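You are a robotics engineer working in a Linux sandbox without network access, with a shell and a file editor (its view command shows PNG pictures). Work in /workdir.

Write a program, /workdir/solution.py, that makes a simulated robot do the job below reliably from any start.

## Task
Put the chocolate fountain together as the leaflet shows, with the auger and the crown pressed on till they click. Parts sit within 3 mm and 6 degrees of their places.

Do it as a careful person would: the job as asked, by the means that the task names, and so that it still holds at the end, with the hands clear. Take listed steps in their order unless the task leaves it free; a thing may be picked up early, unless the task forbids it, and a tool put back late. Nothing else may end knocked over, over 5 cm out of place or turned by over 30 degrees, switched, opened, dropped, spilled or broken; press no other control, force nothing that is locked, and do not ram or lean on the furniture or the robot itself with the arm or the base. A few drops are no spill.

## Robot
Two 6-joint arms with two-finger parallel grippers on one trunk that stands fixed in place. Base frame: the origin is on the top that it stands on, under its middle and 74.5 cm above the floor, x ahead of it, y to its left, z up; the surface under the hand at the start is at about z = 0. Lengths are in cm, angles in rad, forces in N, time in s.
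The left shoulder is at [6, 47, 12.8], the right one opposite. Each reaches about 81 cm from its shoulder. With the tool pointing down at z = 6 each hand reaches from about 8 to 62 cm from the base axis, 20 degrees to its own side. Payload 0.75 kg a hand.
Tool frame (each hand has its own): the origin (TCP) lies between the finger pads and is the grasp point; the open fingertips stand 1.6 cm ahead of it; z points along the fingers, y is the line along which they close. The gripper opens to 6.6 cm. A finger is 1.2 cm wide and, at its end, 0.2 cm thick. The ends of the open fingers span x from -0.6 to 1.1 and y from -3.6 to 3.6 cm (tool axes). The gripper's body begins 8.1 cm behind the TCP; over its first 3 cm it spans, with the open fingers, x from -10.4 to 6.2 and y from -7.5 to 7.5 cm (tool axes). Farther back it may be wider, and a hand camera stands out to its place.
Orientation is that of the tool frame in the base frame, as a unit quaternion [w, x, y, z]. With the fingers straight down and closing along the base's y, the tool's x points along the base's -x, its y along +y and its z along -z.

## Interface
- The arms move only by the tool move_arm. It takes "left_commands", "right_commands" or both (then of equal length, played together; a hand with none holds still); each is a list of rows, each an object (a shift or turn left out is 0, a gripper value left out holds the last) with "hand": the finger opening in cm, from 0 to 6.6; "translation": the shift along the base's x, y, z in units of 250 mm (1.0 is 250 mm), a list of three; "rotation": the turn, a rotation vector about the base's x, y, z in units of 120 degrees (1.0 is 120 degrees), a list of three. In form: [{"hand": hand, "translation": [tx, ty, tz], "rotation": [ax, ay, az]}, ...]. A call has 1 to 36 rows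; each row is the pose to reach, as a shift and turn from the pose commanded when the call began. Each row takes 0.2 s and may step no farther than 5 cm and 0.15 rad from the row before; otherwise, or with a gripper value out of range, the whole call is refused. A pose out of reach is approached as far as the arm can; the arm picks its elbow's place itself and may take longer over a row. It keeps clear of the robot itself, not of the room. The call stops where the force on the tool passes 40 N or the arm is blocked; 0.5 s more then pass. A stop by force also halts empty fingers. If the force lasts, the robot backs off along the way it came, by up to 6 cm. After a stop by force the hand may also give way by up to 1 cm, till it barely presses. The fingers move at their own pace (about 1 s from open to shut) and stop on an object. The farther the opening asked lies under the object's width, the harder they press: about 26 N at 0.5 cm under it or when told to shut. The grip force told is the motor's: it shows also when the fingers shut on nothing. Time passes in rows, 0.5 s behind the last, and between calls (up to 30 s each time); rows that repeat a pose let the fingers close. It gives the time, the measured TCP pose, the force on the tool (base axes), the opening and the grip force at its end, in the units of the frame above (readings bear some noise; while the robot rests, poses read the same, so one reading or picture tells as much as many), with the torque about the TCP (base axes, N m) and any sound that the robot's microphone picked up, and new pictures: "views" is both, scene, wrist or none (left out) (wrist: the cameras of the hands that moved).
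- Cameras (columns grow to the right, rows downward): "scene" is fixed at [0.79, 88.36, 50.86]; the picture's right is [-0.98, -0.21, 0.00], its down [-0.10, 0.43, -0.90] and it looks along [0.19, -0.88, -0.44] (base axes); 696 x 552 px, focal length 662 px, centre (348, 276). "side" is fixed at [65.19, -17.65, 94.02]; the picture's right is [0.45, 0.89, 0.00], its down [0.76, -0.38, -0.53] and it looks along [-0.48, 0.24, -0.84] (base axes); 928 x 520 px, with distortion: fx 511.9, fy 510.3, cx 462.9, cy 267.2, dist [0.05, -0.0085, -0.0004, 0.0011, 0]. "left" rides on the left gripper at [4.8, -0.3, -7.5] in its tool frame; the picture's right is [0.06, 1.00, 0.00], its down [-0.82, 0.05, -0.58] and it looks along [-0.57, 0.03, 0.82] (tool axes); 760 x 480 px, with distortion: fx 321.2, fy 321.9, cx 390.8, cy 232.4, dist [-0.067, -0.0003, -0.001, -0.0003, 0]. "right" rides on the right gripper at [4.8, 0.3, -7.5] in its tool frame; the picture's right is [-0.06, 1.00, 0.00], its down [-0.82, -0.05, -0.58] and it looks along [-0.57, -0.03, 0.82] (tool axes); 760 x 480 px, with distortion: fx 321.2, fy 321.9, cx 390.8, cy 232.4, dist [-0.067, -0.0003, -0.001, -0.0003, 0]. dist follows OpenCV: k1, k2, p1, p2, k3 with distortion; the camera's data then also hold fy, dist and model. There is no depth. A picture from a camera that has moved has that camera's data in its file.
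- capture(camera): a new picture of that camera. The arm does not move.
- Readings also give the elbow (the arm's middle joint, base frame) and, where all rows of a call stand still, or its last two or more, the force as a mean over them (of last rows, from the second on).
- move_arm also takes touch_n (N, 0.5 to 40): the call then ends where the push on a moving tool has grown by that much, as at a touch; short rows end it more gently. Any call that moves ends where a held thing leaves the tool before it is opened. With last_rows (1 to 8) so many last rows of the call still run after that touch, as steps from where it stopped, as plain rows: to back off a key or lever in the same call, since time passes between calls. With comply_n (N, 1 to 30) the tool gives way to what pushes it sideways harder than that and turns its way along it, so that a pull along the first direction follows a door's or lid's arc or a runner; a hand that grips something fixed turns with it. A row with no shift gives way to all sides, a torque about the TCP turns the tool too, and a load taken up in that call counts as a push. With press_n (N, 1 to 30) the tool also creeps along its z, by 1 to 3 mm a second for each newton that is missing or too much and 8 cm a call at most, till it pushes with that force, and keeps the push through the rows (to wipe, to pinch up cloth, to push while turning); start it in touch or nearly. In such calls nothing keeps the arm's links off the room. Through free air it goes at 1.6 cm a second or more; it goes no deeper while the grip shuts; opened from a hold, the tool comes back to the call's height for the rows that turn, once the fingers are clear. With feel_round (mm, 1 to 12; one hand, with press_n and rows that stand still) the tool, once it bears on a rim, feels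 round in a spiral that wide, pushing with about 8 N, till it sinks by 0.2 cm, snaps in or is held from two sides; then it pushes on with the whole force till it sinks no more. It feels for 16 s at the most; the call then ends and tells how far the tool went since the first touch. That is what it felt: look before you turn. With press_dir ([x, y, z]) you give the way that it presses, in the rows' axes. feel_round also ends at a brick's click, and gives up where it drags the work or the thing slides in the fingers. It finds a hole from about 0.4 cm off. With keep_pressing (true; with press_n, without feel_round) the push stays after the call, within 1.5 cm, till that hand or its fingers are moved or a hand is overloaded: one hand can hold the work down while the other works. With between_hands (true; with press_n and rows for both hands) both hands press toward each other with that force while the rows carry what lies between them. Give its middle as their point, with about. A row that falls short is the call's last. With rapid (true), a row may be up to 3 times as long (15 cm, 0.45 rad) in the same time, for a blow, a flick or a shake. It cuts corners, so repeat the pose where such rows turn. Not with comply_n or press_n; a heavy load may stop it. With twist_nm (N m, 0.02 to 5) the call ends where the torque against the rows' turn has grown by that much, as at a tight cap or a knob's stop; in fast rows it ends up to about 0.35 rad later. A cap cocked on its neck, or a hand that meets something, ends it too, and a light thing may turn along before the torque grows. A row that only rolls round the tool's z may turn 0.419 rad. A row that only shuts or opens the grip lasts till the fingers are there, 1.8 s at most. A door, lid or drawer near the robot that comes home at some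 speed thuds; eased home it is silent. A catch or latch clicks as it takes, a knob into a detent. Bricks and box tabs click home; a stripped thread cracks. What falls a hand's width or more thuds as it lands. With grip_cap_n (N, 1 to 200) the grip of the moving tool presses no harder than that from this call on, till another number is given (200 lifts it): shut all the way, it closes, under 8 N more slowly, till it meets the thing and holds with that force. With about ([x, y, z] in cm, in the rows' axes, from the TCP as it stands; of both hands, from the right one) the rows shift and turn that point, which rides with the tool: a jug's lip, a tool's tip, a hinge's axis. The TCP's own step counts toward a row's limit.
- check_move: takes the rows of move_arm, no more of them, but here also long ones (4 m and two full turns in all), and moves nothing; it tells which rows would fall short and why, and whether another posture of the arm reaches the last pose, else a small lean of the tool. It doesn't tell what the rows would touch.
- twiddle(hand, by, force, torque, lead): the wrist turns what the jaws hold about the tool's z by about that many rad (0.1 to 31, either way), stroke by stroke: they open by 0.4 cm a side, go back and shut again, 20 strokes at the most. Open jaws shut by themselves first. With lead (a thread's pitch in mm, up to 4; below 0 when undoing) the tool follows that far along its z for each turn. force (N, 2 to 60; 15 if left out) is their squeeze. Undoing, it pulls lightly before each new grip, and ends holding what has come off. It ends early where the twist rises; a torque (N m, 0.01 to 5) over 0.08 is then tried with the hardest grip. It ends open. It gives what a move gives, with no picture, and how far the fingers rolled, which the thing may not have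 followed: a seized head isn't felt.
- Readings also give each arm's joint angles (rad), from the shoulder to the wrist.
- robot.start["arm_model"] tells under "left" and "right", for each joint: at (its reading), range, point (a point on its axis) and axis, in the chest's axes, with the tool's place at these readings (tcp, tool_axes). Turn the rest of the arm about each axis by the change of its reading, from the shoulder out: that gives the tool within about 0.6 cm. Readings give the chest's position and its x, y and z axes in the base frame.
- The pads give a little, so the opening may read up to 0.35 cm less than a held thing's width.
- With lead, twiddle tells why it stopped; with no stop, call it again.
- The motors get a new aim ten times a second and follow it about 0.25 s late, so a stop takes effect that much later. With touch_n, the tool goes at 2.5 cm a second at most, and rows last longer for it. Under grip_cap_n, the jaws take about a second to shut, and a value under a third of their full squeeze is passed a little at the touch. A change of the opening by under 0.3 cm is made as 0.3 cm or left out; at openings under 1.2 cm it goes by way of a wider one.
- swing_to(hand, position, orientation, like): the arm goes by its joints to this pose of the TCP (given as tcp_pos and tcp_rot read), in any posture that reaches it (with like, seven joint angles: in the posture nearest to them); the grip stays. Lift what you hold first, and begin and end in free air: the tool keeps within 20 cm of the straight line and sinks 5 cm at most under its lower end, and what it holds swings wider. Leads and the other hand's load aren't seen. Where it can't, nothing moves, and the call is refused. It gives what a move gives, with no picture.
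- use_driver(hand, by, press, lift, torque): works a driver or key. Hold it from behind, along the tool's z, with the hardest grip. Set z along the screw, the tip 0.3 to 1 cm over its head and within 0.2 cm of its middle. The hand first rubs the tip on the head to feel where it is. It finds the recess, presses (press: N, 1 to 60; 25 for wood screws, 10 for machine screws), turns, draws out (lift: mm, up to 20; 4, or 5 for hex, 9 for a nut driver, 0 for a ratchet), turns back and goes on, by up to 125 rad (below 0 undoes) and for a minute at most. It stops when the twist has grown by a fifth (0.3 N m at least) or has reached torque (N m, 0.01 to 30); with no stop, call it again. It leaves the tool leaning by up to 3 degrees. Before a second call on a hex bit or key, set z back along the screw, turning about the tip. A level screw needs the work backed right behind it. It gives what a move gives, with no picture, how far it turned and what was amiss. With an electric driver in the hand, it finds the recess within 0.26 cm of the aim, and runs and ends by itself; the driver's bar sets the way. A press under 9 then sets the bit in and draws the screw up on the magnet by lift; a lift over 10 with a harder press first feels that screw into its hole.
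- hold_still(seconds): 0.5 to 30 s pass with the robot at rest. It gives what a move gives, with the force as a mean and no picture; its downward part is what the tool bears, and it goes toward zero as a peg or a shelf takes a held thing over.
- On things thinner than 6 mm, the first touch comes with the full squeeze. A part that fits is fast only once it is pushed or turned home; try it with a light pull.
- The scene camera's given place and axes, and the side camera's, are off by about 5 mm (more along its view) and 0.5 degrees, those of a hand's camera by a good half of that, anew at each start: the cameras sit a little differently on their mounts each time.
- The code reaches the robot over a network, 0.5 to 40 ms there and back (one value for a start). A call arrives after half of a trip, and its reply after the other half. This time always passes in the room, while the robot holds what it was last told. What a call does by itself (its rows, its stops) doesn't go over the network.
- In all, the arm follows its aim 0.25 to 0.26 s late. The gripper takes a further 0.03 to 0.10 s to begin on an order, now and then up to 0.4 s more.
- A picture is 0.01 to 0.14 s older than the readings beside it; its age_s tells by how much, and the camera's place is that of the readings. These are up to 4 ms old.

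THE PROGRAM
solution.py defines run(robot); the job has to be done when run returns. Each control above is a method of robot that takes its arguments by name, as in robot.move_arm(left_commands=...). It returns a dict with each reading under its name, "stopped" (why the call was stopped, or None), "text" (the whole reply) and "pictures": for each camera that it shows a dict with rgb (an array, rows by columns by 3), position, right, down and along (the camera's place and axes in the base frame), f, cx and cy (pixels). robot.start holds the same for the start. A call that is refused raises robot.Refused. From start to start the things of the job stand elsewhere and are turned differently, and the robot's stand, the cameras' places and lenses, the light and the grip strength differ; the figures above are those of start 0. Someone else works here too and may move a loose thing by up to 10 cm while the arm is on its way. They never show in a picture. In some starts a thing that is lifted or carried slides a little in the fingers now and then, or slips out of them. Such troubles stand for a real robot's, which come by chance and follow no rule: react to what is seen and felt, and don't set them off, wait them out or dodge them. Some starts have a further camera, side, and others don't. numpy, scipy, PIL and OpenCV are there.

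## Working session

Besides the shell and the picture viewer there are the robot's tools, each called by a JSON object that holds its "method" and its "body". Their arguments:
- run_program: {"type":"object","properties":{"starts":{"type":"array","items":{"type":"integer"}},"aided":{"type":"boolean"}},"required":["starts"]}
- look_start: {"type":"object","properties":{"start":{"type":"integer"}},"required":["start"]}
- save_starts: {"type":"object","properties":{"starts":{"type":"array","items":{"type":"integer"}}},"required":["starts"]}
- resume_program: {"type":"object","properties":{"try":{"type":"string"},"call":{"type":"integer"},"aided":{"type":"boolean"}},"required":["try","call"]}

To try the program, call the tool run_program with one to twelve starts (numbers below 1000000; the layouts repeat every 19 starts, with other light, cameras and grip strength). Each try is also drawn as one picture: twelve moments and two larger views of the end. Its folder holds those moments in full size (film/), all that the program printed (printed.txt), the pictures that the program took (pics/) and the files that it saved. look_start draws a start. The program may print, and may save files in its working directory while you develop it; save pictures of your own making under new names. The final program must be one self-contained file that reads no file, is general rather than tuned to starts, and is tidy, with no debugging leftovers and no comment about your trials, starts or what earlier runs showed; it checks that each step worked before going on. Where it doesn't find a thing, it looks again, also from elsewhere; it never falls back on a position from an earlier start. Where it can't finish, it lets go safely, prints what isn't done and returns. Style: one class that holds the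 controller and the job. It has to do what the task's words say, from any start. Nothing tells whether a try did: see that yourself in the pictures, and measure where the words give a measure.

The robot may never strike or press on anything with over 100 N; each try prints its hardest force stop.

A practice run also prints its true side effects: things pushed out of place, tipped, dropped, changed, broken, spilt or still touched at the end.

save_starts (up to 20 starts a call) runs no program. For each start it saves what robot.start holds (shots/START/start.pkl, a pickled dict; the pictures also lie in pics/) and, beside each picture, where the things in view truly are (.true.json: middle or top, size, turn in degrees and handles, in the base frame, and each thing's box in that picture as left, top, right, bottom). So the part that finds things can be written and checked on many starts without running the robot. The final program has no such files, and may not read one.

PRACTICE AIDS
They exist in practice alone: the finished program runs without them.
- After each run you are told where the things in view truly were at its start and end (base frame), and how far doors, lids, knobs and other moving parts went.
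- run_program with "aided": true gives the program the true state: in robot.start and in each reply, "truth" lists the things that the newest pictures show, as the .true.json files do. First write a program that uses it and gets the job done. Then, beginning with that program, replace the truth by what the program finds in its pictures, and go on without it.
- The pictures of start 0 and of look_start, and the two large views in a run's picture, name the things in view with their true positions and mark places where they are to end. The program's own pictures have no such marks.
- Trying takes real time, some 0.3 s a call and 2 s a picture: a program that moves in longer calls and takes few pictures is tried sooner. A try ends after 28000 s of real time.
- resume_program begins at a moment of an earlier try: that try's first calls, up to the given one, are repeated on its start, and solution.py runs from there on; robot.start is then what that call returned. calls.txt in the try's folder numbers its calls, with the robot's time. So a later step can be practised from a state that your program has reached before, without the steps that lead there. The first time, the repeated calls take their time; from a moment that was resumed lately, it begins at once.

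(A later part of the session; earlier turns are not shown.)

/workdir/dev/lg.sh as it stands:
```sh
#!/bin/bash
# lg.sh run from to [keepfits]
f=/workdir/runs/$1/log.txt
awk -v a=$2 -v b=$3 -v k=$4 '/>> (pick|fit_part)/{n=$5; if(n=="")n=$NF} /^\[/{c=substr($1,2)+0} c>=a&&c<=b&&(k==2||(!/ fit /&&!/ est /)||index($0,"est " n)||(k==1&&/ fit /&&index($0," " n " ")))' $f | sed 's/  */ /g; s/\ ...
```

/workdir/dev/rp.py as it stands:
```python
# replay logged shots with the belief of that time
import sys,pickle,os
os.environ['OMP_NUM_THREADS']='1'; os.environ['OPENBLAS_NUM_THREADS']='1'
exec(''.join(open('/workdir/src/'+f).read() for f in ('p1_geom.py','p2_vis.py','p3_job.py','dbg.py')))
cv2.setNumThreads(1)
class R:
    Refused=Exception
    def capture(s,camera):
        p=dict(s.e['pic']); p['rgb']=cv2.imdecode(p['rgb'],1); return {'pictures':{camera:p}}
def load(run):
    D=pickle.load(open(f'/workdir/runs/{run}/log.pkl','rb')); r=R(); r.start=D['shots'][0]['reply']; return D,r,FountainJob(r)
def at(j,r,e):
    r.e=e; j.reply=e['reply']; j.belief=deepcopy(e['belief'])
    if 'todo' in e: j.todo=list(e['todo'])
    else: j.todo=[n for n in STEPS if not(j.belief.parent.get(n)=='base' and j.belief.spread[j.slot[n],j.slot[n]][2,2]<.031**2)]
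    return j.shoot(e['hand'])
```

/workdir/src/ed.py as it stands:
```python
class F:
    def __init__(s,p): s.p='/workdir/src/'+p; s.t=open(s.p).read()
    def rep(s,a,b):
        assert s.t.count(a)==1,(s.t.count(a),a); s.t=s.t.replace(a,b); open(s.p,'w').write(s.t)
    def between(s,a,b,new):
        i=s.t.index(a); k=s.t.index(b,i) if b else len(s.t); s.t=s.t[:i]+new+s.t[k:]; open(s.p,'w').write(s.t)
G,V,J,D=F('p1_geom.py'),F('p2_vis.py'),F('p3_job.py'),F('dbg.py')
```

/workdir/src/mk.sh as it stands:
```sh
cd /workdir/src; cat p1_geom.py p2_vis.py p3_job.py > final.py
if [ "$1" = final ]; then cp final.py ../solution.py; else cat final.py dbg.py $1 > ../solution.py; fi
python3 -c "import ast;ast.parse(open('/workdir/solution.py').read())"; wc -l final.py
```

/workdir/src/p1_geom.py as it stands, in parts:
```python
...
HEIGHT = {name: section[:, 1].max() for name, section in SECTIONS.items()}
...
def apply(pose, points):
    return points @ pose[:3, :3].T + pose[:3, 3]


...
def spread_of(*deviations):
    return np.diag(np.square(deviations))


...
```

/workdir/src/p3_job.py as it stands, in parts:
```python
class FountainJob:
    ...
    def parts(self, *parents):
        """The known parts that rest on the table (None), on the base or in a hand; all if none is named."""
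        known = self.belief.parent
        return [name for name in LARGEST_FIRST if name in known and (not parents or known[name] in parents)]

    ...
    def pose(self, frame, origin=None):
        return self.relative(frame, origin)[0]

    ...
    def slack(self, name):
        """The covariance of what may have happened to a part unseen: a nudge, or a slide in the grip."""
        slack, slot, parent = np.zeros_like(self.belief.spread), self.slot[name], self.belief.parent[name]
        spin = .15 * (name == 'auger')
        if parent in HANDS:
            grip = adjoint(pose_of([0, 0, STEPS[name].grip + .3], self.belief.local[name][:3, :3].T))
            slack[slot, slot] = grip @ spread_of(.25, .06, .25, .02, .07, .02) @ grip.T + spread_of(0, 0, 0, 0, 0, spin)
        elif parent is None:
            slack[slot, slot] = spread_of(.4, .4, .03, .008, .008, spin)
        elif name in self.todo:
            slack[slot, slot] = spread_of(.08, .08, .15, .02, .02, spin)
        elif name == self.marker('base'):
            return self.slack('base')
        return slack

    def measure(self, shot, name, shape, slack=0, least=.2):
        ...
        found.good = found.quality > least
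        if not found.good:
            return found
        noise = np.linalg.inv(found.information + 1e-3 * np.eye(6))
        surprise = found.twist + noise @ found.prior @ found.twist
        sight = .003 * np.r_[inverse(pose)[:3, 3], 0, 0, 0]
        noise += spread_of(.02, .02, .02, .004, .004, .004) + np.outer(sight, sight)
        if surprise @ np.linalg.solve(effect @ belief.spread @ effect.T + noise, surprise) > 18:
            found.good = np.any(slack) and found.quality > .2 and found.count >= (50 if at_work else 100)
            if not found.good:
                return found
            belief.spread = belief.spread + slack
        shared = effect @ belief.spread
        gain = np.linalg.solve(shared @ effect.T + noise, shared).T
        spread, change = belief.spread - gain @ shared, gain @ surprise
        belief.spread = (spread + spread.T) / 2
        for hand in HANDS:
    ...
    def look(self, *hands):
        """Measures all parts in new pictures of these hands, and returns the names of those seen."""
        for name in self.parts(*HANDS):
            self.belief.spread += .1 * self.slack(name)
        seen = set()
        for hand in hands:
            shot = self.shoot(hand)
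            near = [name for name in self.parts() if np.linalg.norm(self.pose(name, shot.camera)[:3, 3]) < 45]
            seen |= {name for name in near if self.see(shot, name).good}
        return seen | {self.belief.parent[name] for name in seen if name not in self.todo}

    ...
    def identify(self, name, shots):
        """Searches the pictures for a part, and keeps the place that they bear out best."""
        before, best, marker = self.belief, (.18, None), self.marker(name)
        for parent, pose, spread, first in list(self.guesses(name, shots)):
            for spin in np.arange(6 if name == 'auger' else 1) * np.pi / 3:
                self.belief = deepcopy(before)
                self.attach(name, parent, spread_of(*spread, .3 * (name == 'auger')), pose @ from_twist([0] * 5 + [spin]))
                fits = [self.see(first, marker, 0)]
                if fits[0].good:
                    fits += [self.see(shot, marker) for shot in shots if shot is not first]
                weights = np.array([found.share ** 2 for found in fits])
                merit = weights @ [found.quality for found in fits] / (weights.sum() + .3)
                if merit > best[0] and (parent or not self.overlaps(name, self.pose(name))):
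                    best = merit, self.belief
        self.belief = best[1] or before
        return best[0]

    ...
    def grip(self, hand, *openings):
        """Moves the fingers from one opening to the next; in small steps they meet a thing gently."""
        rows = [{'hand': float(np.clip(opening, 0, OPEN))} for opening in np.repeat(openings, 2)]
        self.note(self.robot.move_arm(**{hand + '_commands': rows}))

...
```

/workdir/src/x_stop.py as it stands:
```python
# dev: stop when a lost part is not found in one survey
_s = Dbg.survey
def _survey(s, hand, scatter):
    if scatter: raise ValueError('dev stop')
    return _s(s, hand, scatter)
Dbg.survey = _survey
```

```bash
cd /workdir/dev; ./lg.sh 015_start18 166 177 1; echo; ./lg.sh 015_start18 226 232 1; echo; ./lg.sh 015_start18 279 285 1; echo;  ./lg.sh 015_start18 330 345 1; echo; ./lg.sh 015_start16 211 219 1; echo; ./lg.sh 015_start5 33 54 2 | grep -v -E "tier|crown|auger|tower"
```

```text
[166 318.5] fit r large tier q 0.40 sh 1.00 n 383 [-0 0.06 0.06 0.05 -0.05 -0.02] 
[166 318.5] est large tier [29.77 -17.79 0.36] tilt [0.5 -0.1] ERR [-0.52 0.01 -0.09] true z 0.4 tilt 0 
[167 320.9] mv r 8 [28.91 -17.46 6.42] off [-0.09 -0.02 0.02] dq [3 -2 3 -2 -0 4] F [1 0 3] w 6.6 0.0
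[168 320.9] fit r large tier q 0.41 sh 0.91 n 428 [0.03 0.03 0.01 0.02 -0.09 -0.01] 
[168 320.9] est large tier [29.77 -17.79 0.36] tilt [0.5 -0.1] ERR [-0.51 0.01 -0.09] true z 0.4 tilt 0 
[169 322.8] mv r 6 [28.88 -17.32 3.1 ] off [-0.12 0.12 -0 ] dq [4 3 -5 4 6 -1] F [-0 1 4] w 6.6 0.0
[170 323.8] mv r 2 [29.02 -17.43 3.03] off [0.02 0.01 -0.07] dq [-2 1 -1 2 -3 0] F [2 8 -4] w 6.6 0.0
[171 323.8] fit r large tier q 0.40 sh 0.92 n 469 [0.02 0.01 0.01 -0.02 -0.03 -0.01] 
[171 323.8] est large tier [29.78 -17.79 0.36] tilt [0.5 -0.1] ERR [-0.51 0.01 -0.09] true z 0.4 tilt 0 
[172 324.9] mv r 2 [29.02 -17.53 3.14] off [0.02 -0.09 0.05] dq [-0 -1 1 -1 3 1] F [3 6 -4] w 6.6 0.2
[173 327.6] grip r 3.7 4.77 30.5
[173 327.6] >> carry large tier
[174 329.3] mv r 6 [28.97 -17.28 6.18] off [-0 0.26 0.02] dq [-0 1 -6 5 -6 -2] F [0 1 -6] w 4.77 30.8
[175 329.3] fit r large tier q 0.34 sh 0.80 n 412 [-0.04 -0.11 -0 0.12 -0.13 0 ] 
[175 329.3] est large tier [29.72 -17.6 3.37] tilt [0.6 -0.8] ERR [-0.46 -0.02 -0.08] true z 3.3 tilt 1 right
[176 331.6] TEXT stopped in row 5 (right hand): the held thing left the tool; the commanded pose is now the measured one
[176 331.6] mv r 29 [29.02 -17.17 14.91] off [-0 -0 -0] dq [-0 -0 -0 -0 -0 -0] F [0 2 0] w 3.69 0.0
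[176 331.6] RAISE carry the right arm was stopped: stopped in row 5 (right hand): the held thing left the tool; the commanded pose is now the measured one
[176 331.6] >> recover
[177 332.5] grip l 6.6 6.54 0.0

[226 485.3] mv r 2 [30.51 -18.03 3.15] off [0.15 0.16 0.06] dq [2 3 -9 -2 3 6] F [-6 -3 1] w 6.6 0.1
[227 486.3] mv r 2 [30.52 -18.18 3.08] off [0.16 0.01 -0.01] dq [-2 0 -0 3 -4 -3] F [8 6 -4] w 6.6 0.0
[228 489.0] grip r 3.7 4.77 30.3
[228 489.0] >> carry large tier
[229 490.9] mv r 7 [30.69 -18.33 6.15] off [0.12 -0.15 -0.07] dq [-3 3 -4 -7 3 -6] F [0 1 -7] w 4.77 30.2
[230 490.9] fit r large tier q 0.39 sh 0.81 n 408 [0.15 0.09 0.05 0.37 0.13 0 ] 
[230 490.9] est large tier [30.01 -17.65 3.31] tilt [0.2 -0.5] ERR [-0.49 -0.06 -0.04] true z 3.3 tilt 1 right
[231 493.2] TEXT stopped in row 5 (right hand): the held thing left the tool; the commanded pose is now the measured one
[231 493.2] mv r 31 [30.77 -18.49 14.87] off [-0 -0 -0] dq [-0 -0 -0 -0 -0 -0] F [-2 -2 0] w 3.69 0.1
[231 493.2] RAISE carry the right arm was stopped: stopped in row 5 (right hand): the held thing left the tool; the commanded pose is now the measured one
[231 493.2] >> recover
[232 494.1] grip l 6.6 6.54 0.0

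[279 651.0] fit r large tier q 0.43 sh 0.91 n 422 [0.02 -0.01 -0.02 0.15 0.17 -0.01] 
[279 651.0] est large tier [30.14 -17.64 0.36] tilt [0.3 -0.2] ERR [-0.46 -0.04 -0.09] true z 0.4 tilt 0 
[280 652.9] mv r 6 [30.9 -18.29 2.97] off [0.13 -0.04 -0.1 ] dq [-1 4 -4 -4 1 -1] F [0 -0 3] w 6.6 0.0
[281 652.9] fit r large tier q 0.38 sh 0.92 n 477 [0.03 -0.01 0.03 0.09 0.21 -0.01] 
[281 652.9] est large tier [30.14 -17.64 0.36] tilt [0.4 -0.2] ERR [-0.45 -0.04 -0.09] true z 0.4 tilt 0 
[282 654.1] mv r 2 [30.8 -18.25 3.14] off [0.02 0 0.06] dq [1 -0 -3 -3 2 8] F [7 4 -5] w 6.6 0.0
[283 656.8] grip r 3.7 4.74 30.8
[283 656.8] >> carry large tier
[284 658.7] TEXT stopped in row 5 (right hand): the held thing left the tool; the commanded pose is now the measured one
[284 658.7] mv r 6 [30.89 -18.16 6.08] off [-0 -0 -0] dq [-0 -0 -0 -0 -0 -0] F [1 0 0] w 3.81 0.0
[284 658.7] RAISE carry the right arm was stopped: stopped in row 5 (right hand): the held thing left the tool; the commanded pose is now the measured one
[284 658.7] >> recover
[285 659.6] grip l 6.6 6.54 0.1

[330 814.2] fit r large tier q 0.44 sh 1.00 n 376 [0.02 0.01 -0.04 0.16 0.09 0.03] 
[330 814.2] est large tier [30.33 -17.59 0.37] tilt [0.3 -0.2] ERR [-0.46 0 -0.08] true z 0.4 tilt 0 
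[331 816.7] mv r 9 [30.88 -18.32 6.12] off [0.01 -0.03 -0.27] dq [0 5 2 -1 -6 -3] F [-3 -1 2] w 6.6 0.0
[332 816.7] fit r large tier q 0.45 sh 0.91 n 423 [0.04 0 -0.02 0.13 0.15 -0.01] 
[332 816.7] est large tier [30.33 -17.59 0.37] tilt [0.3 -0.2] ERR [-0.46 0.01 -0.08] true z 0.4 tilt 0 
[333 818.5] mv r 5 [30.87 -18.32 3.09] off [-0.01 -0.03 0.01] dq [2 -2 0 -6 -2 4] F [2 1 3] w 6.6 0.1
[334 818.5] fit r large tier q 0.37 sh 0.92 n 470 [-0.01 0.02 0.03 0.1 0.1 0 ] 
[334 818.5] est large tier [30.34 -17.59 0.37] tilt [0.4 -0.3] ERR [-0.46 0.01 -0.08] true z 0.4 tilt 0 
[335 819.6] mv r 2 [30.78 -18.42 3.01] off [-0.11 -0.14 -0.08] dq [-0 1 2 -6 3 0] F [-4 -1 2] w 6.6 0.0
[336 820.5] mv r 2 [31.17 -18.17 3.15] off [0.28 0.12 0.07] dq [-1 2 -8 0 -2 -5] F [-5 -3 2] w 6.6 0.0
[337 821.5] mv r 2 [31.08 -18.19 3.09] off [0.19 0.1 0.01] dq [-0 2 -5 1 -2 1] F [8 4 -5] w 6.6 0.1
[338 822.4] mv r 2 [30.79 -18.35 3.13] off [-0.1 -0.07 0.05] dq [-0 -5 7 1 -3 1] F [8 4 -5] w 6.6 0.0
[339 825.7] grip r 3.7 4.8 30.9
[339 825.7] >> carry large tier
[340 827.4] mv r 6 [30.74 -18.39 6.23] off [-0 -0.07 0.06] dq [-0 -7 6 -1 -7 -5] F [-0 1 -6] w 4.8 31.3
[341 827.4] fit r large tier q 0.40 sh 0.81 n 410 [-0.11 -0.08 -0.01 0.1 0.24 0 ] 
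[341 827.4] est large tier [30.25 -17.72 3.42] tilt [0.1 -0.5] ERR [-0.44 -0.03 -0.03] true z 3.4 tilt 0 right
[342 834.2] mv r 30 [24.05 2.1 25.02] off [0.08 -0.08 -0.55] dq [0 4 7 -8 -2 4] F [1 1 3] w 4.8 31.0
[343 834.2] fit l large tier q 0.32 sh 0.81 n 161 [0.02 -0.1 -0.04 -0.63 -0.7 -0.02] 
[344 834.2] fit r large tier q 0.38 sh 0.80 n 415 [-0.03 0.05 0.03 -0.13 0.06 0 ] 
[344 834.2] est large tier [23.84 2.87 22.2 ] tilt [0.2 1.1] ERR [-0.36 -0 0.05] true z 22.1 tilt 1 right
[344 834.2] >> thread large tier ('tower', 13.2, 1.1)
[344 834.2] >> line_up large tier ('tower', 13.2, 1.1)
[345 836.6] mv r 7 [23.93 2.01 21.47] off [-0.08 -0.13 -0.31] dq [3 -2 9 -9 -4 7] F [1 1 2] w 4.8 31.2

[211 368.8] mv r 9 [24.32 -28.06 6.47] off [0.19 -0.08 0.04] dq [-8 1 0 11 -1 -18] F [2 0 3] w 6.43 0.1
[212 368.8] fit r middle tier q 0.43 sh 1.00 n 470 [0.02 -0.03 -0.04 0.01 0.04 -0 ] 
[212 368.8] est middle tier [24.36 -27.22 0.35] tilt [-0.1 -0.1] ERR [-0.44 -0.23 -0.1 ] true z 0.4 tilt 0 
[213 370.7] mv r 6 [24.3 -27.95 3.18] off [0.17 0.04 0.06] dq [7 -2 -1 6 -13 3] F [3 -1 4] w 6.43 0.0
[214 371.6] mv r 2 [24.24 -27.98 3.12] off [0.11 0.01 0 ] dq [5 -0 -1 4 -10 -4] F [0 0 3] w 6.43 0.0
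[215 371.6] fit r middle tier q 0.42 sh 0.93 n 506 [0.02 -0.01 0.01 -0.09 -0.02 -0 ] 
[215 371.6] est middle tier [24.36 -27.23 0.35] tilt [-0.1 -0 ] ERR [-0.44 -0.23 -0.1 ] true z 0.4 tilt 0 
[216 372.7] mv r 2 [24.13 -28.02 3.16] off [0.01 -0.05 0.02] dq [-6 0 -1 -6 7 -2] F [3 3 -4] w 6.43 0.1
[217 375.8] grip r 3.2 4.28 32.4
[217 375.8] >> carry middle tier
[218 378.1] TEXT stopped in row 7 (right hand): the held thing left the tool; the commanded pose is now the measured one
[218 378.1] mv r 7 [24.42 -27.96 6.4 ] off [-0 -0 -0] dq [-0 -0 -0 -0 -0 -0] F [1 0 1] w 3.2 0.1
[218 378.1] RAISE carry the right arm was stopped: stopped in row 7 (right hand): the held thing left the tool; the commanded pose is now the measured one
[218 378.1] >> recover
[219 379.0] grip l 6.6 6.6 0.0

[33 73.5] fit r right q 0.56 sh 1.00 n 160 [-0 -0 -0 0.02 -0.01 0.01] 
[33 73.5] IDENT bowl [36.48 28.27 0.31] tilt [0 0] ERR [0.48 -0.23 -0.09] true z 0.4 tilt 0 0.3635053546398696 [36.0, 28.5, 2.1] 10.0s
[33 73.5] IDENT base [34.32 5.78 0.02] tilt [-0.5 -0.8] ERR [0.49 1.23 0.02] true z 0.0 tilt 0 0.4040809517023736 [33.8, 4.5, 3.8] 6.3s
[36 120.4] mv r 61 [28.13 -17.76 25.93] off [0.01 -0.07 -0.09] dq [-1 -1 4 4 -1 -10] F [-0 1 4] w 6.59 0.0
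[36 120.4] >> pick bowl
[39 136.2] mv l 71 [36.54 28.58 11.21] off [0.01 -0.02 -0.04] dq [0 0 2 -4 -4 2] F [1 -1 4] w 6.59 0.0
[40 136.2] fit l bowl q 0.48 sh 0.85 n 695 [-0.08 -0.15 0.08 -0.2 0.08 0.02] 
[40 136.2] est bowl [36.7 28.16 0.16] tilt [0 -0.1] ERR [0.7 -0.35 -0.24] true z 0.4 tilt 0 
[41 138.7] mv l 9 [36.51 28.49 5.57] off [0.01 -0.04 0.02] dq [-5 -1 -1 11 -5 -14] F [2 -0 4] w 6.59 0.1
[42 138.7] fit l bowl q 0.48 sh 0.77 n 702 [0.02 0.08 0.03 -0.17 0.19 0.1 ] 
[42 138.7] est bowl [36.69 28.16 0.16] tilt [0.1 -0.1] ERR [0.69 -0.34 -0.24] true z 0.4 tilt 0 
[43 140.6] mv l 6 [36.53 28.53 2.3 ] off [0.04 -0.01 0.05] dq [-2 -2 0 3 -4 -7] F [1 0 4] w 6.59 0.1
[44 140.6] fit l bowl q 0.48 sh 0.68 n 679 [0 0.01 0.02 -0.16 0.24 -0.06] 
[44 140.6] est bowl [36.68 28.16 0.16] tilt [0.1 -0.1] ERR [0.69 -0.34 -0.24] true z 0.4 tilt 0 
[45 141.6] mv l 2 [36.52 28.48 2.28] off [0.02 -0.07 0.04] dq [-3 -1 2 -6 -6 2] F [-6 2 2] w 6.59 0.1
[46 144.9] grip l 3.3 4.45 25.0
[46 144.9] >> carry bowl
[47 146.7] mv l 6 [36.7 28.47 5.3 ] off [-0.02 0.04 -0.1 ] dq [3 4 -0 -4 3 8] F [1 -0 -9] w 4.45 25.0
[48 146.7] fit l bowl q 0.49 sh 0.61 n 606 [0.12 0.07 -0.01 -0.31 0.05 -0 ] 
[48 146.7] est bowl [36.76 28.28 3.06] tilt [0.4 0.3] ERR [0.67 -0.31 -0.24] true z 3.3 tilt 0 left
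[49 153.1] mv l 29 [34.32 5.85 10.96] off [-0.07 0.08 -0.29] dq [-1 5 -0 4 6 -1] F [0 0 2] w 4.45 25.1
[50 153.1] fit r bowl q 0.31 sh 0.73 n 320 [0.11 0.38 0.1 -0.23 -1.11 0.14] 
[50 153.1] fit r base q 0.33 sh 1.00 n 73 [0.23 -0.87 -0.39 -0.68 0.02 -0.5 ] BAD
[51 153.1] fit l bowl q 0.52 sh 0.61 n 606 [0.04 -0.1 -0.11 0.13 0.37 -0.01] 
[51 153.1] fit l base q 0.12 sh 1.00 n 37 [-0.09 0.83 -0.01 -0.13 -0.03 -0.01] BAD
[51 153.1] est bowl [34.38 5.97 8.94] tilt [-0 -0.9] ERR [0.88 -0.16 0.04] true z 8.7 tilt 1 left
[52 153.1] fit l base q 0.11 sh 1.00 n 37 [-0.12 0.84 0 -0.14 -0.03 -0 ] BAD
[53 153.1] fit r base q 0.42 sh 1.00 n 78 [0.26 -0.59 -0.03 -0.85 -0.13 -0.01] BAD
[53 153.1] RAISE fit_part the base is not seen where it should be
[53 153.1] >> recover
[53 153.1] >> put_down bowl
[54 160.1] mv l 29 [36.46 28.65 5.15] off [-0 0.17 -0.18] dq [1 4 -1 15 -1 -13] F [1 -0 3] w 4.45 24.6
```

```bash
cd /workdir/dev; grep -n ">> pick" ../runs/015_start0/log.txt ../runs/015_start14/log.txt; ./lg.sh 015_start0 210 240 1 | grep -v fit; echo; ./lg.sh 015_start14 78 108 1 | grep -v fit
```

```text
../runs/015_start0/log.txt:43:[36 119.7]  >> pick bowl
../runs/015_start0/log.txt:151:[68 167.4]  >> pick tower
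../runs/015_start0/log.txt:335:[105 219.5]  >> pick auger
../runs/015_start0/log.txt:644:[167 306.6]  >> pick large tier
../runs/015_start0/log.txt:799:[203 349.8]  >> pick middle tier
../runs/015_start0/log.txt:1003:[246 399.6]  >> pick small tier
../runs/015_start0/log.txt:1126:[276 439.3]  >> pick crown
../runs/015_start0/log.txt:1225:[326 598.7]  >> pick crown
../runs/015_start14/log.txt:43:[36 119.2]  >> pick bowl
../runs/015_start14/log.txt:138:[68 165.4]  >> pick tower
../runs/015_start14/log.txt:281:[104 213.2]  >> pick auger
../runs/015_start14/log.txt:601:[176 318.2]  >> pick large tier
../runs/015_start14/log.txt:629:[192 378.0]  >> pick large tier
../runs/015_start14/log.txt:779:[229 430.3]  >> pick middle tier
../runs/015_start14/log.txt:1003:[273 479.8]  >> pick small tier
../runs/015_start14/log.txt:1135:[303 529.7]  >> pick crown
[210 363.4] est middle tier [24.69 -25.62 0.43] tilt [0.3 -0.1] ERR [-0.6 -0.12 -0.02] true z 0.4 tilt 0 
[211 364.4] mv r 2 [24.72 -26.35 3.31] off [0.16 0.03 0.09] dq [2 -2 -5 -9 -3 9] F [-5 -1 0] w 6.4 0.1
[212 365.3] mv r 2 [24.53 -26.36 3.2 ] off [-0.04 0.01 -0.03] dq [-1 2 1 5 3 -6] F [1 1 3] w 6.4 0.1
[213 368.8] grip r 3.2 4.3 26.0
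[213 368.8] >> carry middle tier
[214 370.8] mv r 7 [24.54 -26.35 6.33] off [0.07 0.01 0.08] dq [-6 -0 0 11 4 -16] F [1 0 -6] w 4.27 26.3
[215 370.8] est middle tier [24.68 -25.57 3.53] tilt [0.2 -0.5] ERR [-0.51 -0.09 -0.02] true z 3.5 tilt 0 right
[216 378.2] mv r 34 [32.99 1.58 25.66] off [0.03 -0.05 -0.07] dq [1 3 -6 -8 9 9] F [8 11 3] w 4.23 25.6
[218 378.2] est middle tier [33.05 2.31 21.96] tilt [0.1 -0.3] ERR [-0.55 -0.1 0.11] true z 21.8 tilt 0 right
[218 378.2] >> thread middle tier ('tower', 13.2, 1.1)
[218 378.2] >> line_up middle tier ('tower', 13.2, 1.1)
[219 380.5] mv r 6 [32.95 1.6 22.35] off [-0.12 -0.02 -0.3 ] dq [1 -1 12 5 -8 -3] F [1 -0 2] w 4.23 25.9
[220 381.4] mv r 2 [33.16 1.56 22.37] off [0.09 -0.06 -0.28] dq [-3 7 -5 2 10 -2] F [-7 -9 -4] w 4.23 26.4
[221 382.3] mv r 2 [33.17 1.57 22.66] off [0.1 -0.06 0.01] dq [-2 2 -5 -0 7 -2] F [8 12 2] w 4.23 26.3
[223 382.3] est middle tier [33.31 2.33 19.02] tilt [0.1 0.2] ERR [-0.59 -0.16 0.07] true z 19.0 tilt 0 right
[224 383.7] mv r 2 [33.16 1.57 22.69] off [0.1 -0.05 0.02] dq [-2 3 -7 -1 9 1] F [8 11 2] w 4.23 26.2
[226 383.7] est middle tier [33.29 2.33 19.03] tilt [0.1 0.2] ERR [-0.6 -0.16 -0.02] true z 19.0 tilt 0 right
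[227 385.1] mv r 2 [33.16 1.57 22.71] off [0.09 -0.04 0.04] dq [-2 3 -8 -1 10 1] F [8 10 2] w 4.23 25.7
[229 385.1] est middle tier [33.28 2.33 19.06] tilt [0.1 0.2] ERR [-0.61 -0.16 0.01] true z 19.0 tilt 0 right
[230 387.7] mv r 8 [33.09 1.58 21.47] off [0.02 -0.03 0.3 ] dq [-0 -2 -7 -3 7 8] F [6 10 2] w 4.23 25.6
[232 387.7] est middle tier [33.23 2.35 17.84] tilt [0.2 -0.1] ERR [-0.57 -0.15 -0.01] true z 17.8 tilt 0 right
[232 387.7] >> thread middle tier ('tower', 9.88, 1.1)
[232 387.7] >> line_up middle tier ('tower', 9.88, 1.1)
[233 389.7] mv r 5 [33.09 1.54 19.42] off [0.04 -0.08 0.07] dq [-2 -1 -2 -1 6 4] F [1 -1 4] w 4.23 26.7
[235 389.7] est middle tier [33.25 2.31 15.75] tilt [0.1 0.1] ERR [-0.55 -0.09 0 ] true z 15.7 tilt 0 right
[236 392.3] mv r 8 [33.08 1.58 17.87] off [0.04 -0.03 0.01] dq [-1 1 -2 0 4 1] F [0 0 4] w 4.23 25.6
[238 392.3] est middle tier [33.2 2.35 14.19] tilt [0.1 0 ] ERR [-0.6 -0.15 0.04] true z 14.1 tilt 0 right
[238 392.3] >> lower middle tier
[239 394.7] mv r 7 [33.08 1.7 15.87] off [0.08 0.06 0.15] dq [1 1 -6 -7 2 7] F [0 -0 5] w 4.23 26.1

[78 186.0] mv l 6 [19.85 37.88 14.52] off [0.04 0.12 -0.03] dq [2 -7 -2 6 -5 0] F [1 -0 -6] w 3.02 22.6
[79 186.0] est tower [19.91 37.38 3.24] tilt [-1 -0.4] ERR [-0.21 0.14 -0.16] true z 3.3 tilt 1 left
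[81 195.6] mv l 42 [31.04 4.07 22.13] off [-0.11 0.07 -0.36] dq [-0 3 4 4 3 5] F [1 -0 3] w 3.02 22.8
[83 195.6] est tower [31.33 3.02 10.8 ] tilt [-1.2 3.1] ERR [0.19 0.38 0.79] true z 9.8 tilt 3 left
[83 195.6] >> thread tower ('bowl', 2.2, 0)
[83 195.6] >> line_up tower ('bowl', 2.2, 0)
[84 197.7] mv l 5 [31.28 3.85 20.29] off [0.12 0.04 0.05] dq [2 -0 -2 3 -1 -2] F [-5 5 -2] w 3.02 23.1
[85 198.6] mv l 2 [31.22 3.89 20 ] off [0.06 0.07 -0.24] dq [2 4 1 2 2 9] F [-0 -0 3] w 3.02 23.3
[86 199.5] mv l 2 [31.21 3.91 19.99] off [0.05 0.09 -0.25] dq [2 3 3 1 1 9] F [8 -8 -3] w 3.02 22.7
[87 200.4] mv l 2 [31.18 3.97 20.23] off [0.02 0.15 -0.01] dq [3 -2 2 0 4 3] F [3 -2 -6] w 3.02 22.6
[89 200.4] est tower [31.03 3.25 8.04] tilt [0.5 1.3] ERR [0.09 0.3 -0.06] true z 8.1 tilt 1 left
[90 202.2] mv l 3 [30.94 3.79 21.06] off [-0.22 -0.06 -0.02] dq [-6 -1 -0 9 1 -17] F [2 -2 -8] w 3.02 23.2
[91 203.1] mv l 2 [31.11 3.86 21.06] off [-0.04 0 -0.01] dq [-1 -0 -1 6 2 -7] F [-5 4 -4] w 3.02 23.0
[93 203.1] est tower [31.12 3.43 8.84] tilt [0 -0.2] ERR [0.12 0.21 -0.06] true z 8.9 tilt 1 left
[94 205.6] mv l 7 [31.12 3.83 19.42] off [-0.02 -0.03 -0.19] dq [-1 3 1 -1 -1 2] F [1 -0 2] w 3.02 22.7
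[96 205.6] est tower [31.06 3.26 7.2 ] tilt [0.2 0.5] ERR [0.08 0.22 -0.1 ] true z 7.3 tilt 0 left
[96 205.6] >> lower tower
[97 207.5] mv l 4 [31.17 3.86 18.66] off [0.02 -0.02 0.15] dq [1 -2 1 -7 -1 3] F [-0 1 5] w 3.02 23.1
[99 207.5] est tower [31.14 3.25 6.43] tilt [0.2 0.6] ERR [0.06 0.23 -0.07] true z 6.5 tilt 0 left
[99 207.5] >> release tower base
[100 209.8] grip l 4.62 4.61 0.0
[101 211.9] mv l 8 [31.31 3.88 22.59] off [0.08 0.04 0.27] dq [2 -2 -4 1 3 -8] F [1 -2 -5] w 4.61 0.2
[102 213.2] grip l 6.6 6.59 0.0
[104 213.2] est tower [31.13 3.22 6.43] tilt [0.2 1 ] ERR [0.05 0.24 -0.07] true z 6.5 tilt 0 base
[104 213.2] >> pick auger
[107 231.0] mv l 64 [21.21 21.29 23.35] off [-0.1 0.06 -0.07] dq [-4 -3 2 -6 4 -2] F [-1 -0 4] w 6.59 0.0
[108 231.0] est auger [21.95 20.69 0.26] tilt [0.1 -0 ] ERR [-0.04 0.19 -0.14] true z 0.4 tilt 0 
```

```bash
cd /workdir/dev; ./lg.sh 015_start14 82 89 2 | grep -E "fit . (tower|bowl|base)"; cat > id.py <<'EOF'
from rp import *
# id.py run first last name : replay identify on the shots first..last
run,a,b=sys.argv[1],int(sys.argv[2]),int(sys.argv[3]); D,r,j=load(run)
E=[e for e in D['shots'] if a<=e['n']<=b]; shots=[at(j,r,e) for e in E]
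for name in sys.argv[4:]:
    see=j.see
    def s2(shot,n,*k):
        f=see(shot,n,*k)
        if k: print(); print('guess',end=' ')
        if f.count: print(f'{[x is shot for x in shots].index(True)}:{f.quality:.2f}/{f.share:.1f}{"" if f.good else "x"}{j.pose(name)[:2,3].round(1)}',end=' ')
        return f
    j.see=s2; print('\n',name,j.identify(name,shots),j.pose(name)[:3,3] if name in j.parts() else None,E[-1]['truth'][name]['centre']); j.see=see
EOF
python3 id.py 015_start5 0 33 bowl base
```

```text
[82 195.6] fit r bowl q 0.31 sh 1.00 n 374 [-0.04 -0.03 -0.03 -0.07 0.11 0.02] 
[82 195.6] fit r base q 0.36 sh 1.00 n 49 [0.02 -0.01 -0 -0.02 -0.03 -0.02] 
[82 195.6] fit r tower q 0.18 sh 0.83 n 177 [-0.3 -0.48 -0.73 -1.48 0.7 0.03] BAD
[83 195.6] fit l bowl q 0.48 sh 0.41 n 201 [-0.07 -0.02 0.02 0.13 0.12 -0.01] 
[83 195.6] fit l tower q 0.17 sh 0.81 n 351 [-0.14 -0.57 -0.03 -3.74 0.89 0.04] 
[88 200.4] fit r bowl q 0.32 sh 1.00 n 356 [-0.04 0.01 0 -0.05 0.05 0.03] 
[88 200.4] fit r base q 0.27 sh 1.00 n 53 [0.02 0 0.01 -0.01 -0.02 -0.02] 
[88 200.4] fit r tower q 0.23 sh 0.83 n 170 [-0.24 -0.27 -0.82 -1.11 0.83 0.02] 
[89 200.4] fit l bowl q 0.42 sh 0.36 n 188 [0.02 -0.04 -0.05 -0.01 -0 -0 ] 
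[89 200.4] fit l tower q 0.32 sh 0.82 n 322 [0.05 0.05 -0.08 -0.06 -0.07 -0 ] 

guess 0:0.42/0.8[34.6 29.4] 1:0.36/0.9[36.  28.8] 2:0.40/0.7[36.  28.9] 3:0.43/0.6[35.9 28.5] 4:0.43/0.9[36.  28.7] 5:0.43/0.2[35.9 28.7] 10:0.20/0.1[35.9 28.7] 11:0.14/0.2x[35.9 28.7] 
guess 1:0.36/0.9[36.5 29.5] 0:0.42/0.8[36.3 29. ] 2:0.40/0.7[36.4 29. ] 3:0.43/0.6[36.5 29.1] 4:0.41/0.9[36.5 29.1] 5:0.43/0.2[36.4 29.2] 11:0.14/0.3x[36.4 29.2] 
guess 0:0.41/0.8[34.5 29.4] 1:0.36/0.9[36.  28.7] 2:0.40/0.7[36.  28.8] 3:0.43/0.6[35.9 28.5] 4:0.43/0.9[36.  28.6] 5:0.43/0.2[35.9 28.7] 10:0.19/0.1[35.9 28.7] 11:0.17/0.2x[35.9 28.7] 
guess 2:0.40/0.7[36.9 28.9] 0:0.42/0.8[36.4 28.9] 1:0.36/0.9[36.5 29. ] 3:0.43/0.6[36.4 28.8] 4:0.42/0.9[36.5 28.7] 5:0.43/0.2[36.5 28.6] 10:0.16/0.1x[36.5 28.6] 11:0.12/0.3x[36.5 28.6] 
guess 3:0.43/0.6[36.9 28. ] 0:0.42/0.8[36.5 28.6] 1:0.36/0.9[36.4 28.5] 2:0.40/0.7[36.4 28.4] 4:0.42/0.9[36.4 28.4] 5:0.43/0.2[36.5 28.3] 10:0.20/0.1[36.5 28.3] 11:0.14/0.3x[36.5 28.3] 
guess 2:0.40/0.7[37.  28.8] 0:0.43/0.8[36.4 28.8] 1:0.36/0.9[36.5 28.9] 3:0.43/0.6[36.4 28.7] 4:0.42/0.9[36.4 28.7] 5:0.43/0.2[36.5 28.6] 10:0.20/0.1x[36.5 28.6] 11:0.15/0.3x[36.5 28.6] 
guess 4:0.42/0.9[37.4 28.6] 0:0.42/0.8[36.7 29. ] 1:0.36/0.9[36.8 29. ] 2:0.40/0.7[36.8 28.9] 3:0.43/0.6[37.  29.1] 5:0.43/0.2[37.2 29.4] 11:0.13/0.3x[37.2 29.4] 
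guess 4:0.42/0.9[37.5 28.7] 0:0.42/0.8[36.8 29. ] 1:0.35/0.9[36.9 29.1] 2:0.40/0.7[36.9 29. ] 3:0.43/0.6[37.1 29.3] 5:0.43/0.2[37.4 29.6] 11:0.14/0.3x[37.4 29.6] 
 bowl 0.36517298751138527 [35.93 28.72  0.27] [36.0, 28.5, 2.1]

guess 4:0.47/0.9[33.6  4.9] 1:0.46/0.8[33.7  5. ] 2:0.44/0.8[33.6  5. ] 3:0.50/0.4[33.4  4.9] 5:0.45/0.9[33.4  4.9] 7:0.43/1.0[34.2  4.9] 10:0.36/0.8[33.7  5.9] 11:0.41/1.0[33.9  5.9] 
guess 11:0.39/1.0x[33.   5.4] 
guess 5:0.43/0.9[33.7  4.9] 1:0.46/0.8[33.6  4.9] 2:0.43/0.8[33.6  4.9] 3:0.50/0.4[33.4  4.9] 4:0.45/0.9[33.5  4.9] 7:0.42/1.0[34.2  4.9] 10:0.36/0.8[33.7  5.9] 11:0.41/1.0[33.9  5.9] 
guess 1:0.46/0.8[33.6  4.9] 2:0.43/0.8[33.5  4.9] 3:0.50/0.4[33.3  4.8] 4:0.46/0.9[33.4  4.9] 5:0.45/0.9[33.5  4.9] 7:0.41/1.0[34.2  4.9] 10:0.33/0.7[33.7  5.9] 11:0.42/1.0[33.9  5.9] 
guess 2:0.43/0.8[33.5  4.9] 1:0.46/0.8[33.5  4.9] 3:0.50/0.4[33.4  4.8] 4:0.46/0.9[33.4  4.9] 5:0.45/0.9[33.5  4.9] 7:0.43/1.0[33.8  4.8] 10:0.22/0.8[33.8  5.7] 11:0.39/1.0[34.   5.7] 
guess 7:0.43/1.0[34.3  5.2] 1:0.43/0.8[34.  5.] 2:0.40/0.8[33.8  4.7] 3:0.49/0.4[33.6  4.7] 4:0.45/0.9[33.6  4.7] 5:0.44/0.9[33.7  4.7] 10:0.22/0.8[33.7  5.6] 11:0.38/1.0[33.9  5.6] 
guess 7:0.42/1.0x[34.   5.8] 
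guess 5:0.43/0.9[33.7  4.9] 1:0.46/0.8[33.7  4.9] 2:0.43/0.8[33.6  4.9] 3:0.50/0.4[33.4  4.9] 4:0.46/0.9[33.5  5. ] 7:0.41/1.0[34.3  5. ] 10:0.36/0.8[33.8  5.9] 11:0.41/1.0[33.9  5.9] 
 base 0.4114341063013777 [33.9   5.86  0.02] [33.8, 4.5, 3.8]
```

```bash
cd /workdir/src; python3 - <<'EOF'
from ed import *
J.rep("@ grip.T + spread_of(0, 0, 0, 0, 0, spin)","@ grip.T + spread_of(0, 0, .4, 0, 0, spin)")
J.rep("found.good = np.any(slack) and found.quality > .2 and found.count >= (50 if at_work else 100)","found.good = found.count >= 50 and found.quality > (.2 if at_work or found.count >= 100 else .3)")
J.rep("fits += [self.see(shot, marker) for shot in shots if shot is not first]","fits += [self.see(shot, marker, 0) for shot in shots if shot is not first]")
J.rep("self.belief.spread += .1 * self.slack(name)","self.belief.spread += .06 * self.slack(name)")
EOF
cd ../dev; cat > re.py.txt <<'EOF'
EOF
rm re.py.txt; cat > rs.py <<'EOF'
from rp import *
# rs.py run name n... : replay see
D,r,j=load(sys.argv[1]); name=sys.argv[2]
for n in sys.argv[3:]:
    e=min(D['shots'],key=lambda e:abs(e['n']-int(n))); shot=at(j,r,e); t=time.process_time(); f=j.see(shot,name)
    print(e['n'],e['hand'],f.good,round(f.quality,2),f.count,f.count and f.twist*[1,1,1,57,57,57],apply(j.pose(name),np.array([0,0,HEIGHT[name]/2]))-e['truth'][name]['centre'],time.process_time()-t)
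EOF
python3 rs.py 015_start14 tower 82 83 88; python3 rs.py 014_start5 auger 123 126; python3 rs.py 014_start6 auger 140; python3 id.py 015_start5 0 33 bowl base | tail -9
```

```text
82 right False 0.18 177 [-0.31 -0.48 -0.76 -1.44  0.73  0.03] [0.23 0.55 0.85] 0.048602630000000036
83 left True 0.31 330 [-0.33 -0.63 -0.88 -3.26  1.62  0.04] [ 0.08  0.28 -0.04] 0.07437341999999997
88 right True 0.21 168 [-0.15 -0.26 -0.66 -0.58  0.09  0.03] [0.14 0.37 0.  ] 0.04815383999999989
123 left True 0.25 109 [ 0.02 -0.   -0.    0.22 -0.18  2.17] [ 0.73  0.26 -0.11] 0.05304171999999996
126 left True 0.23 111 [ 0.05  0.03  0.03  0.27 -0.25  2.73] [ 0.76  0.2  -0.14] 0.05156284999999999
140 left True 0.23 123 [ 0.06  0.02  0.05  0.32 -0.28  2.34] [ 0.03 -0.12 -0.13] 0.050937909999999975
guess 3:0.50/0.4[33.4  4.9] 
guess 4:0.46/0.9[33.5  5. ] 
guess 
guess 7:0.41/1.0[33.9  4.8] 
guess 
guess 
guess 10:0.13/0.8x[33.9  4.8] 
guess 11:0.41/1.0[33.5  4.6] 
 base 0.38698901553804477 [33.46  4.6   0.  ] [33.8, 4.5, 3.8]
```

```bash
cd /workdir/src; sh mk.sh x_stop.py
```

```text
1044 final.py
```

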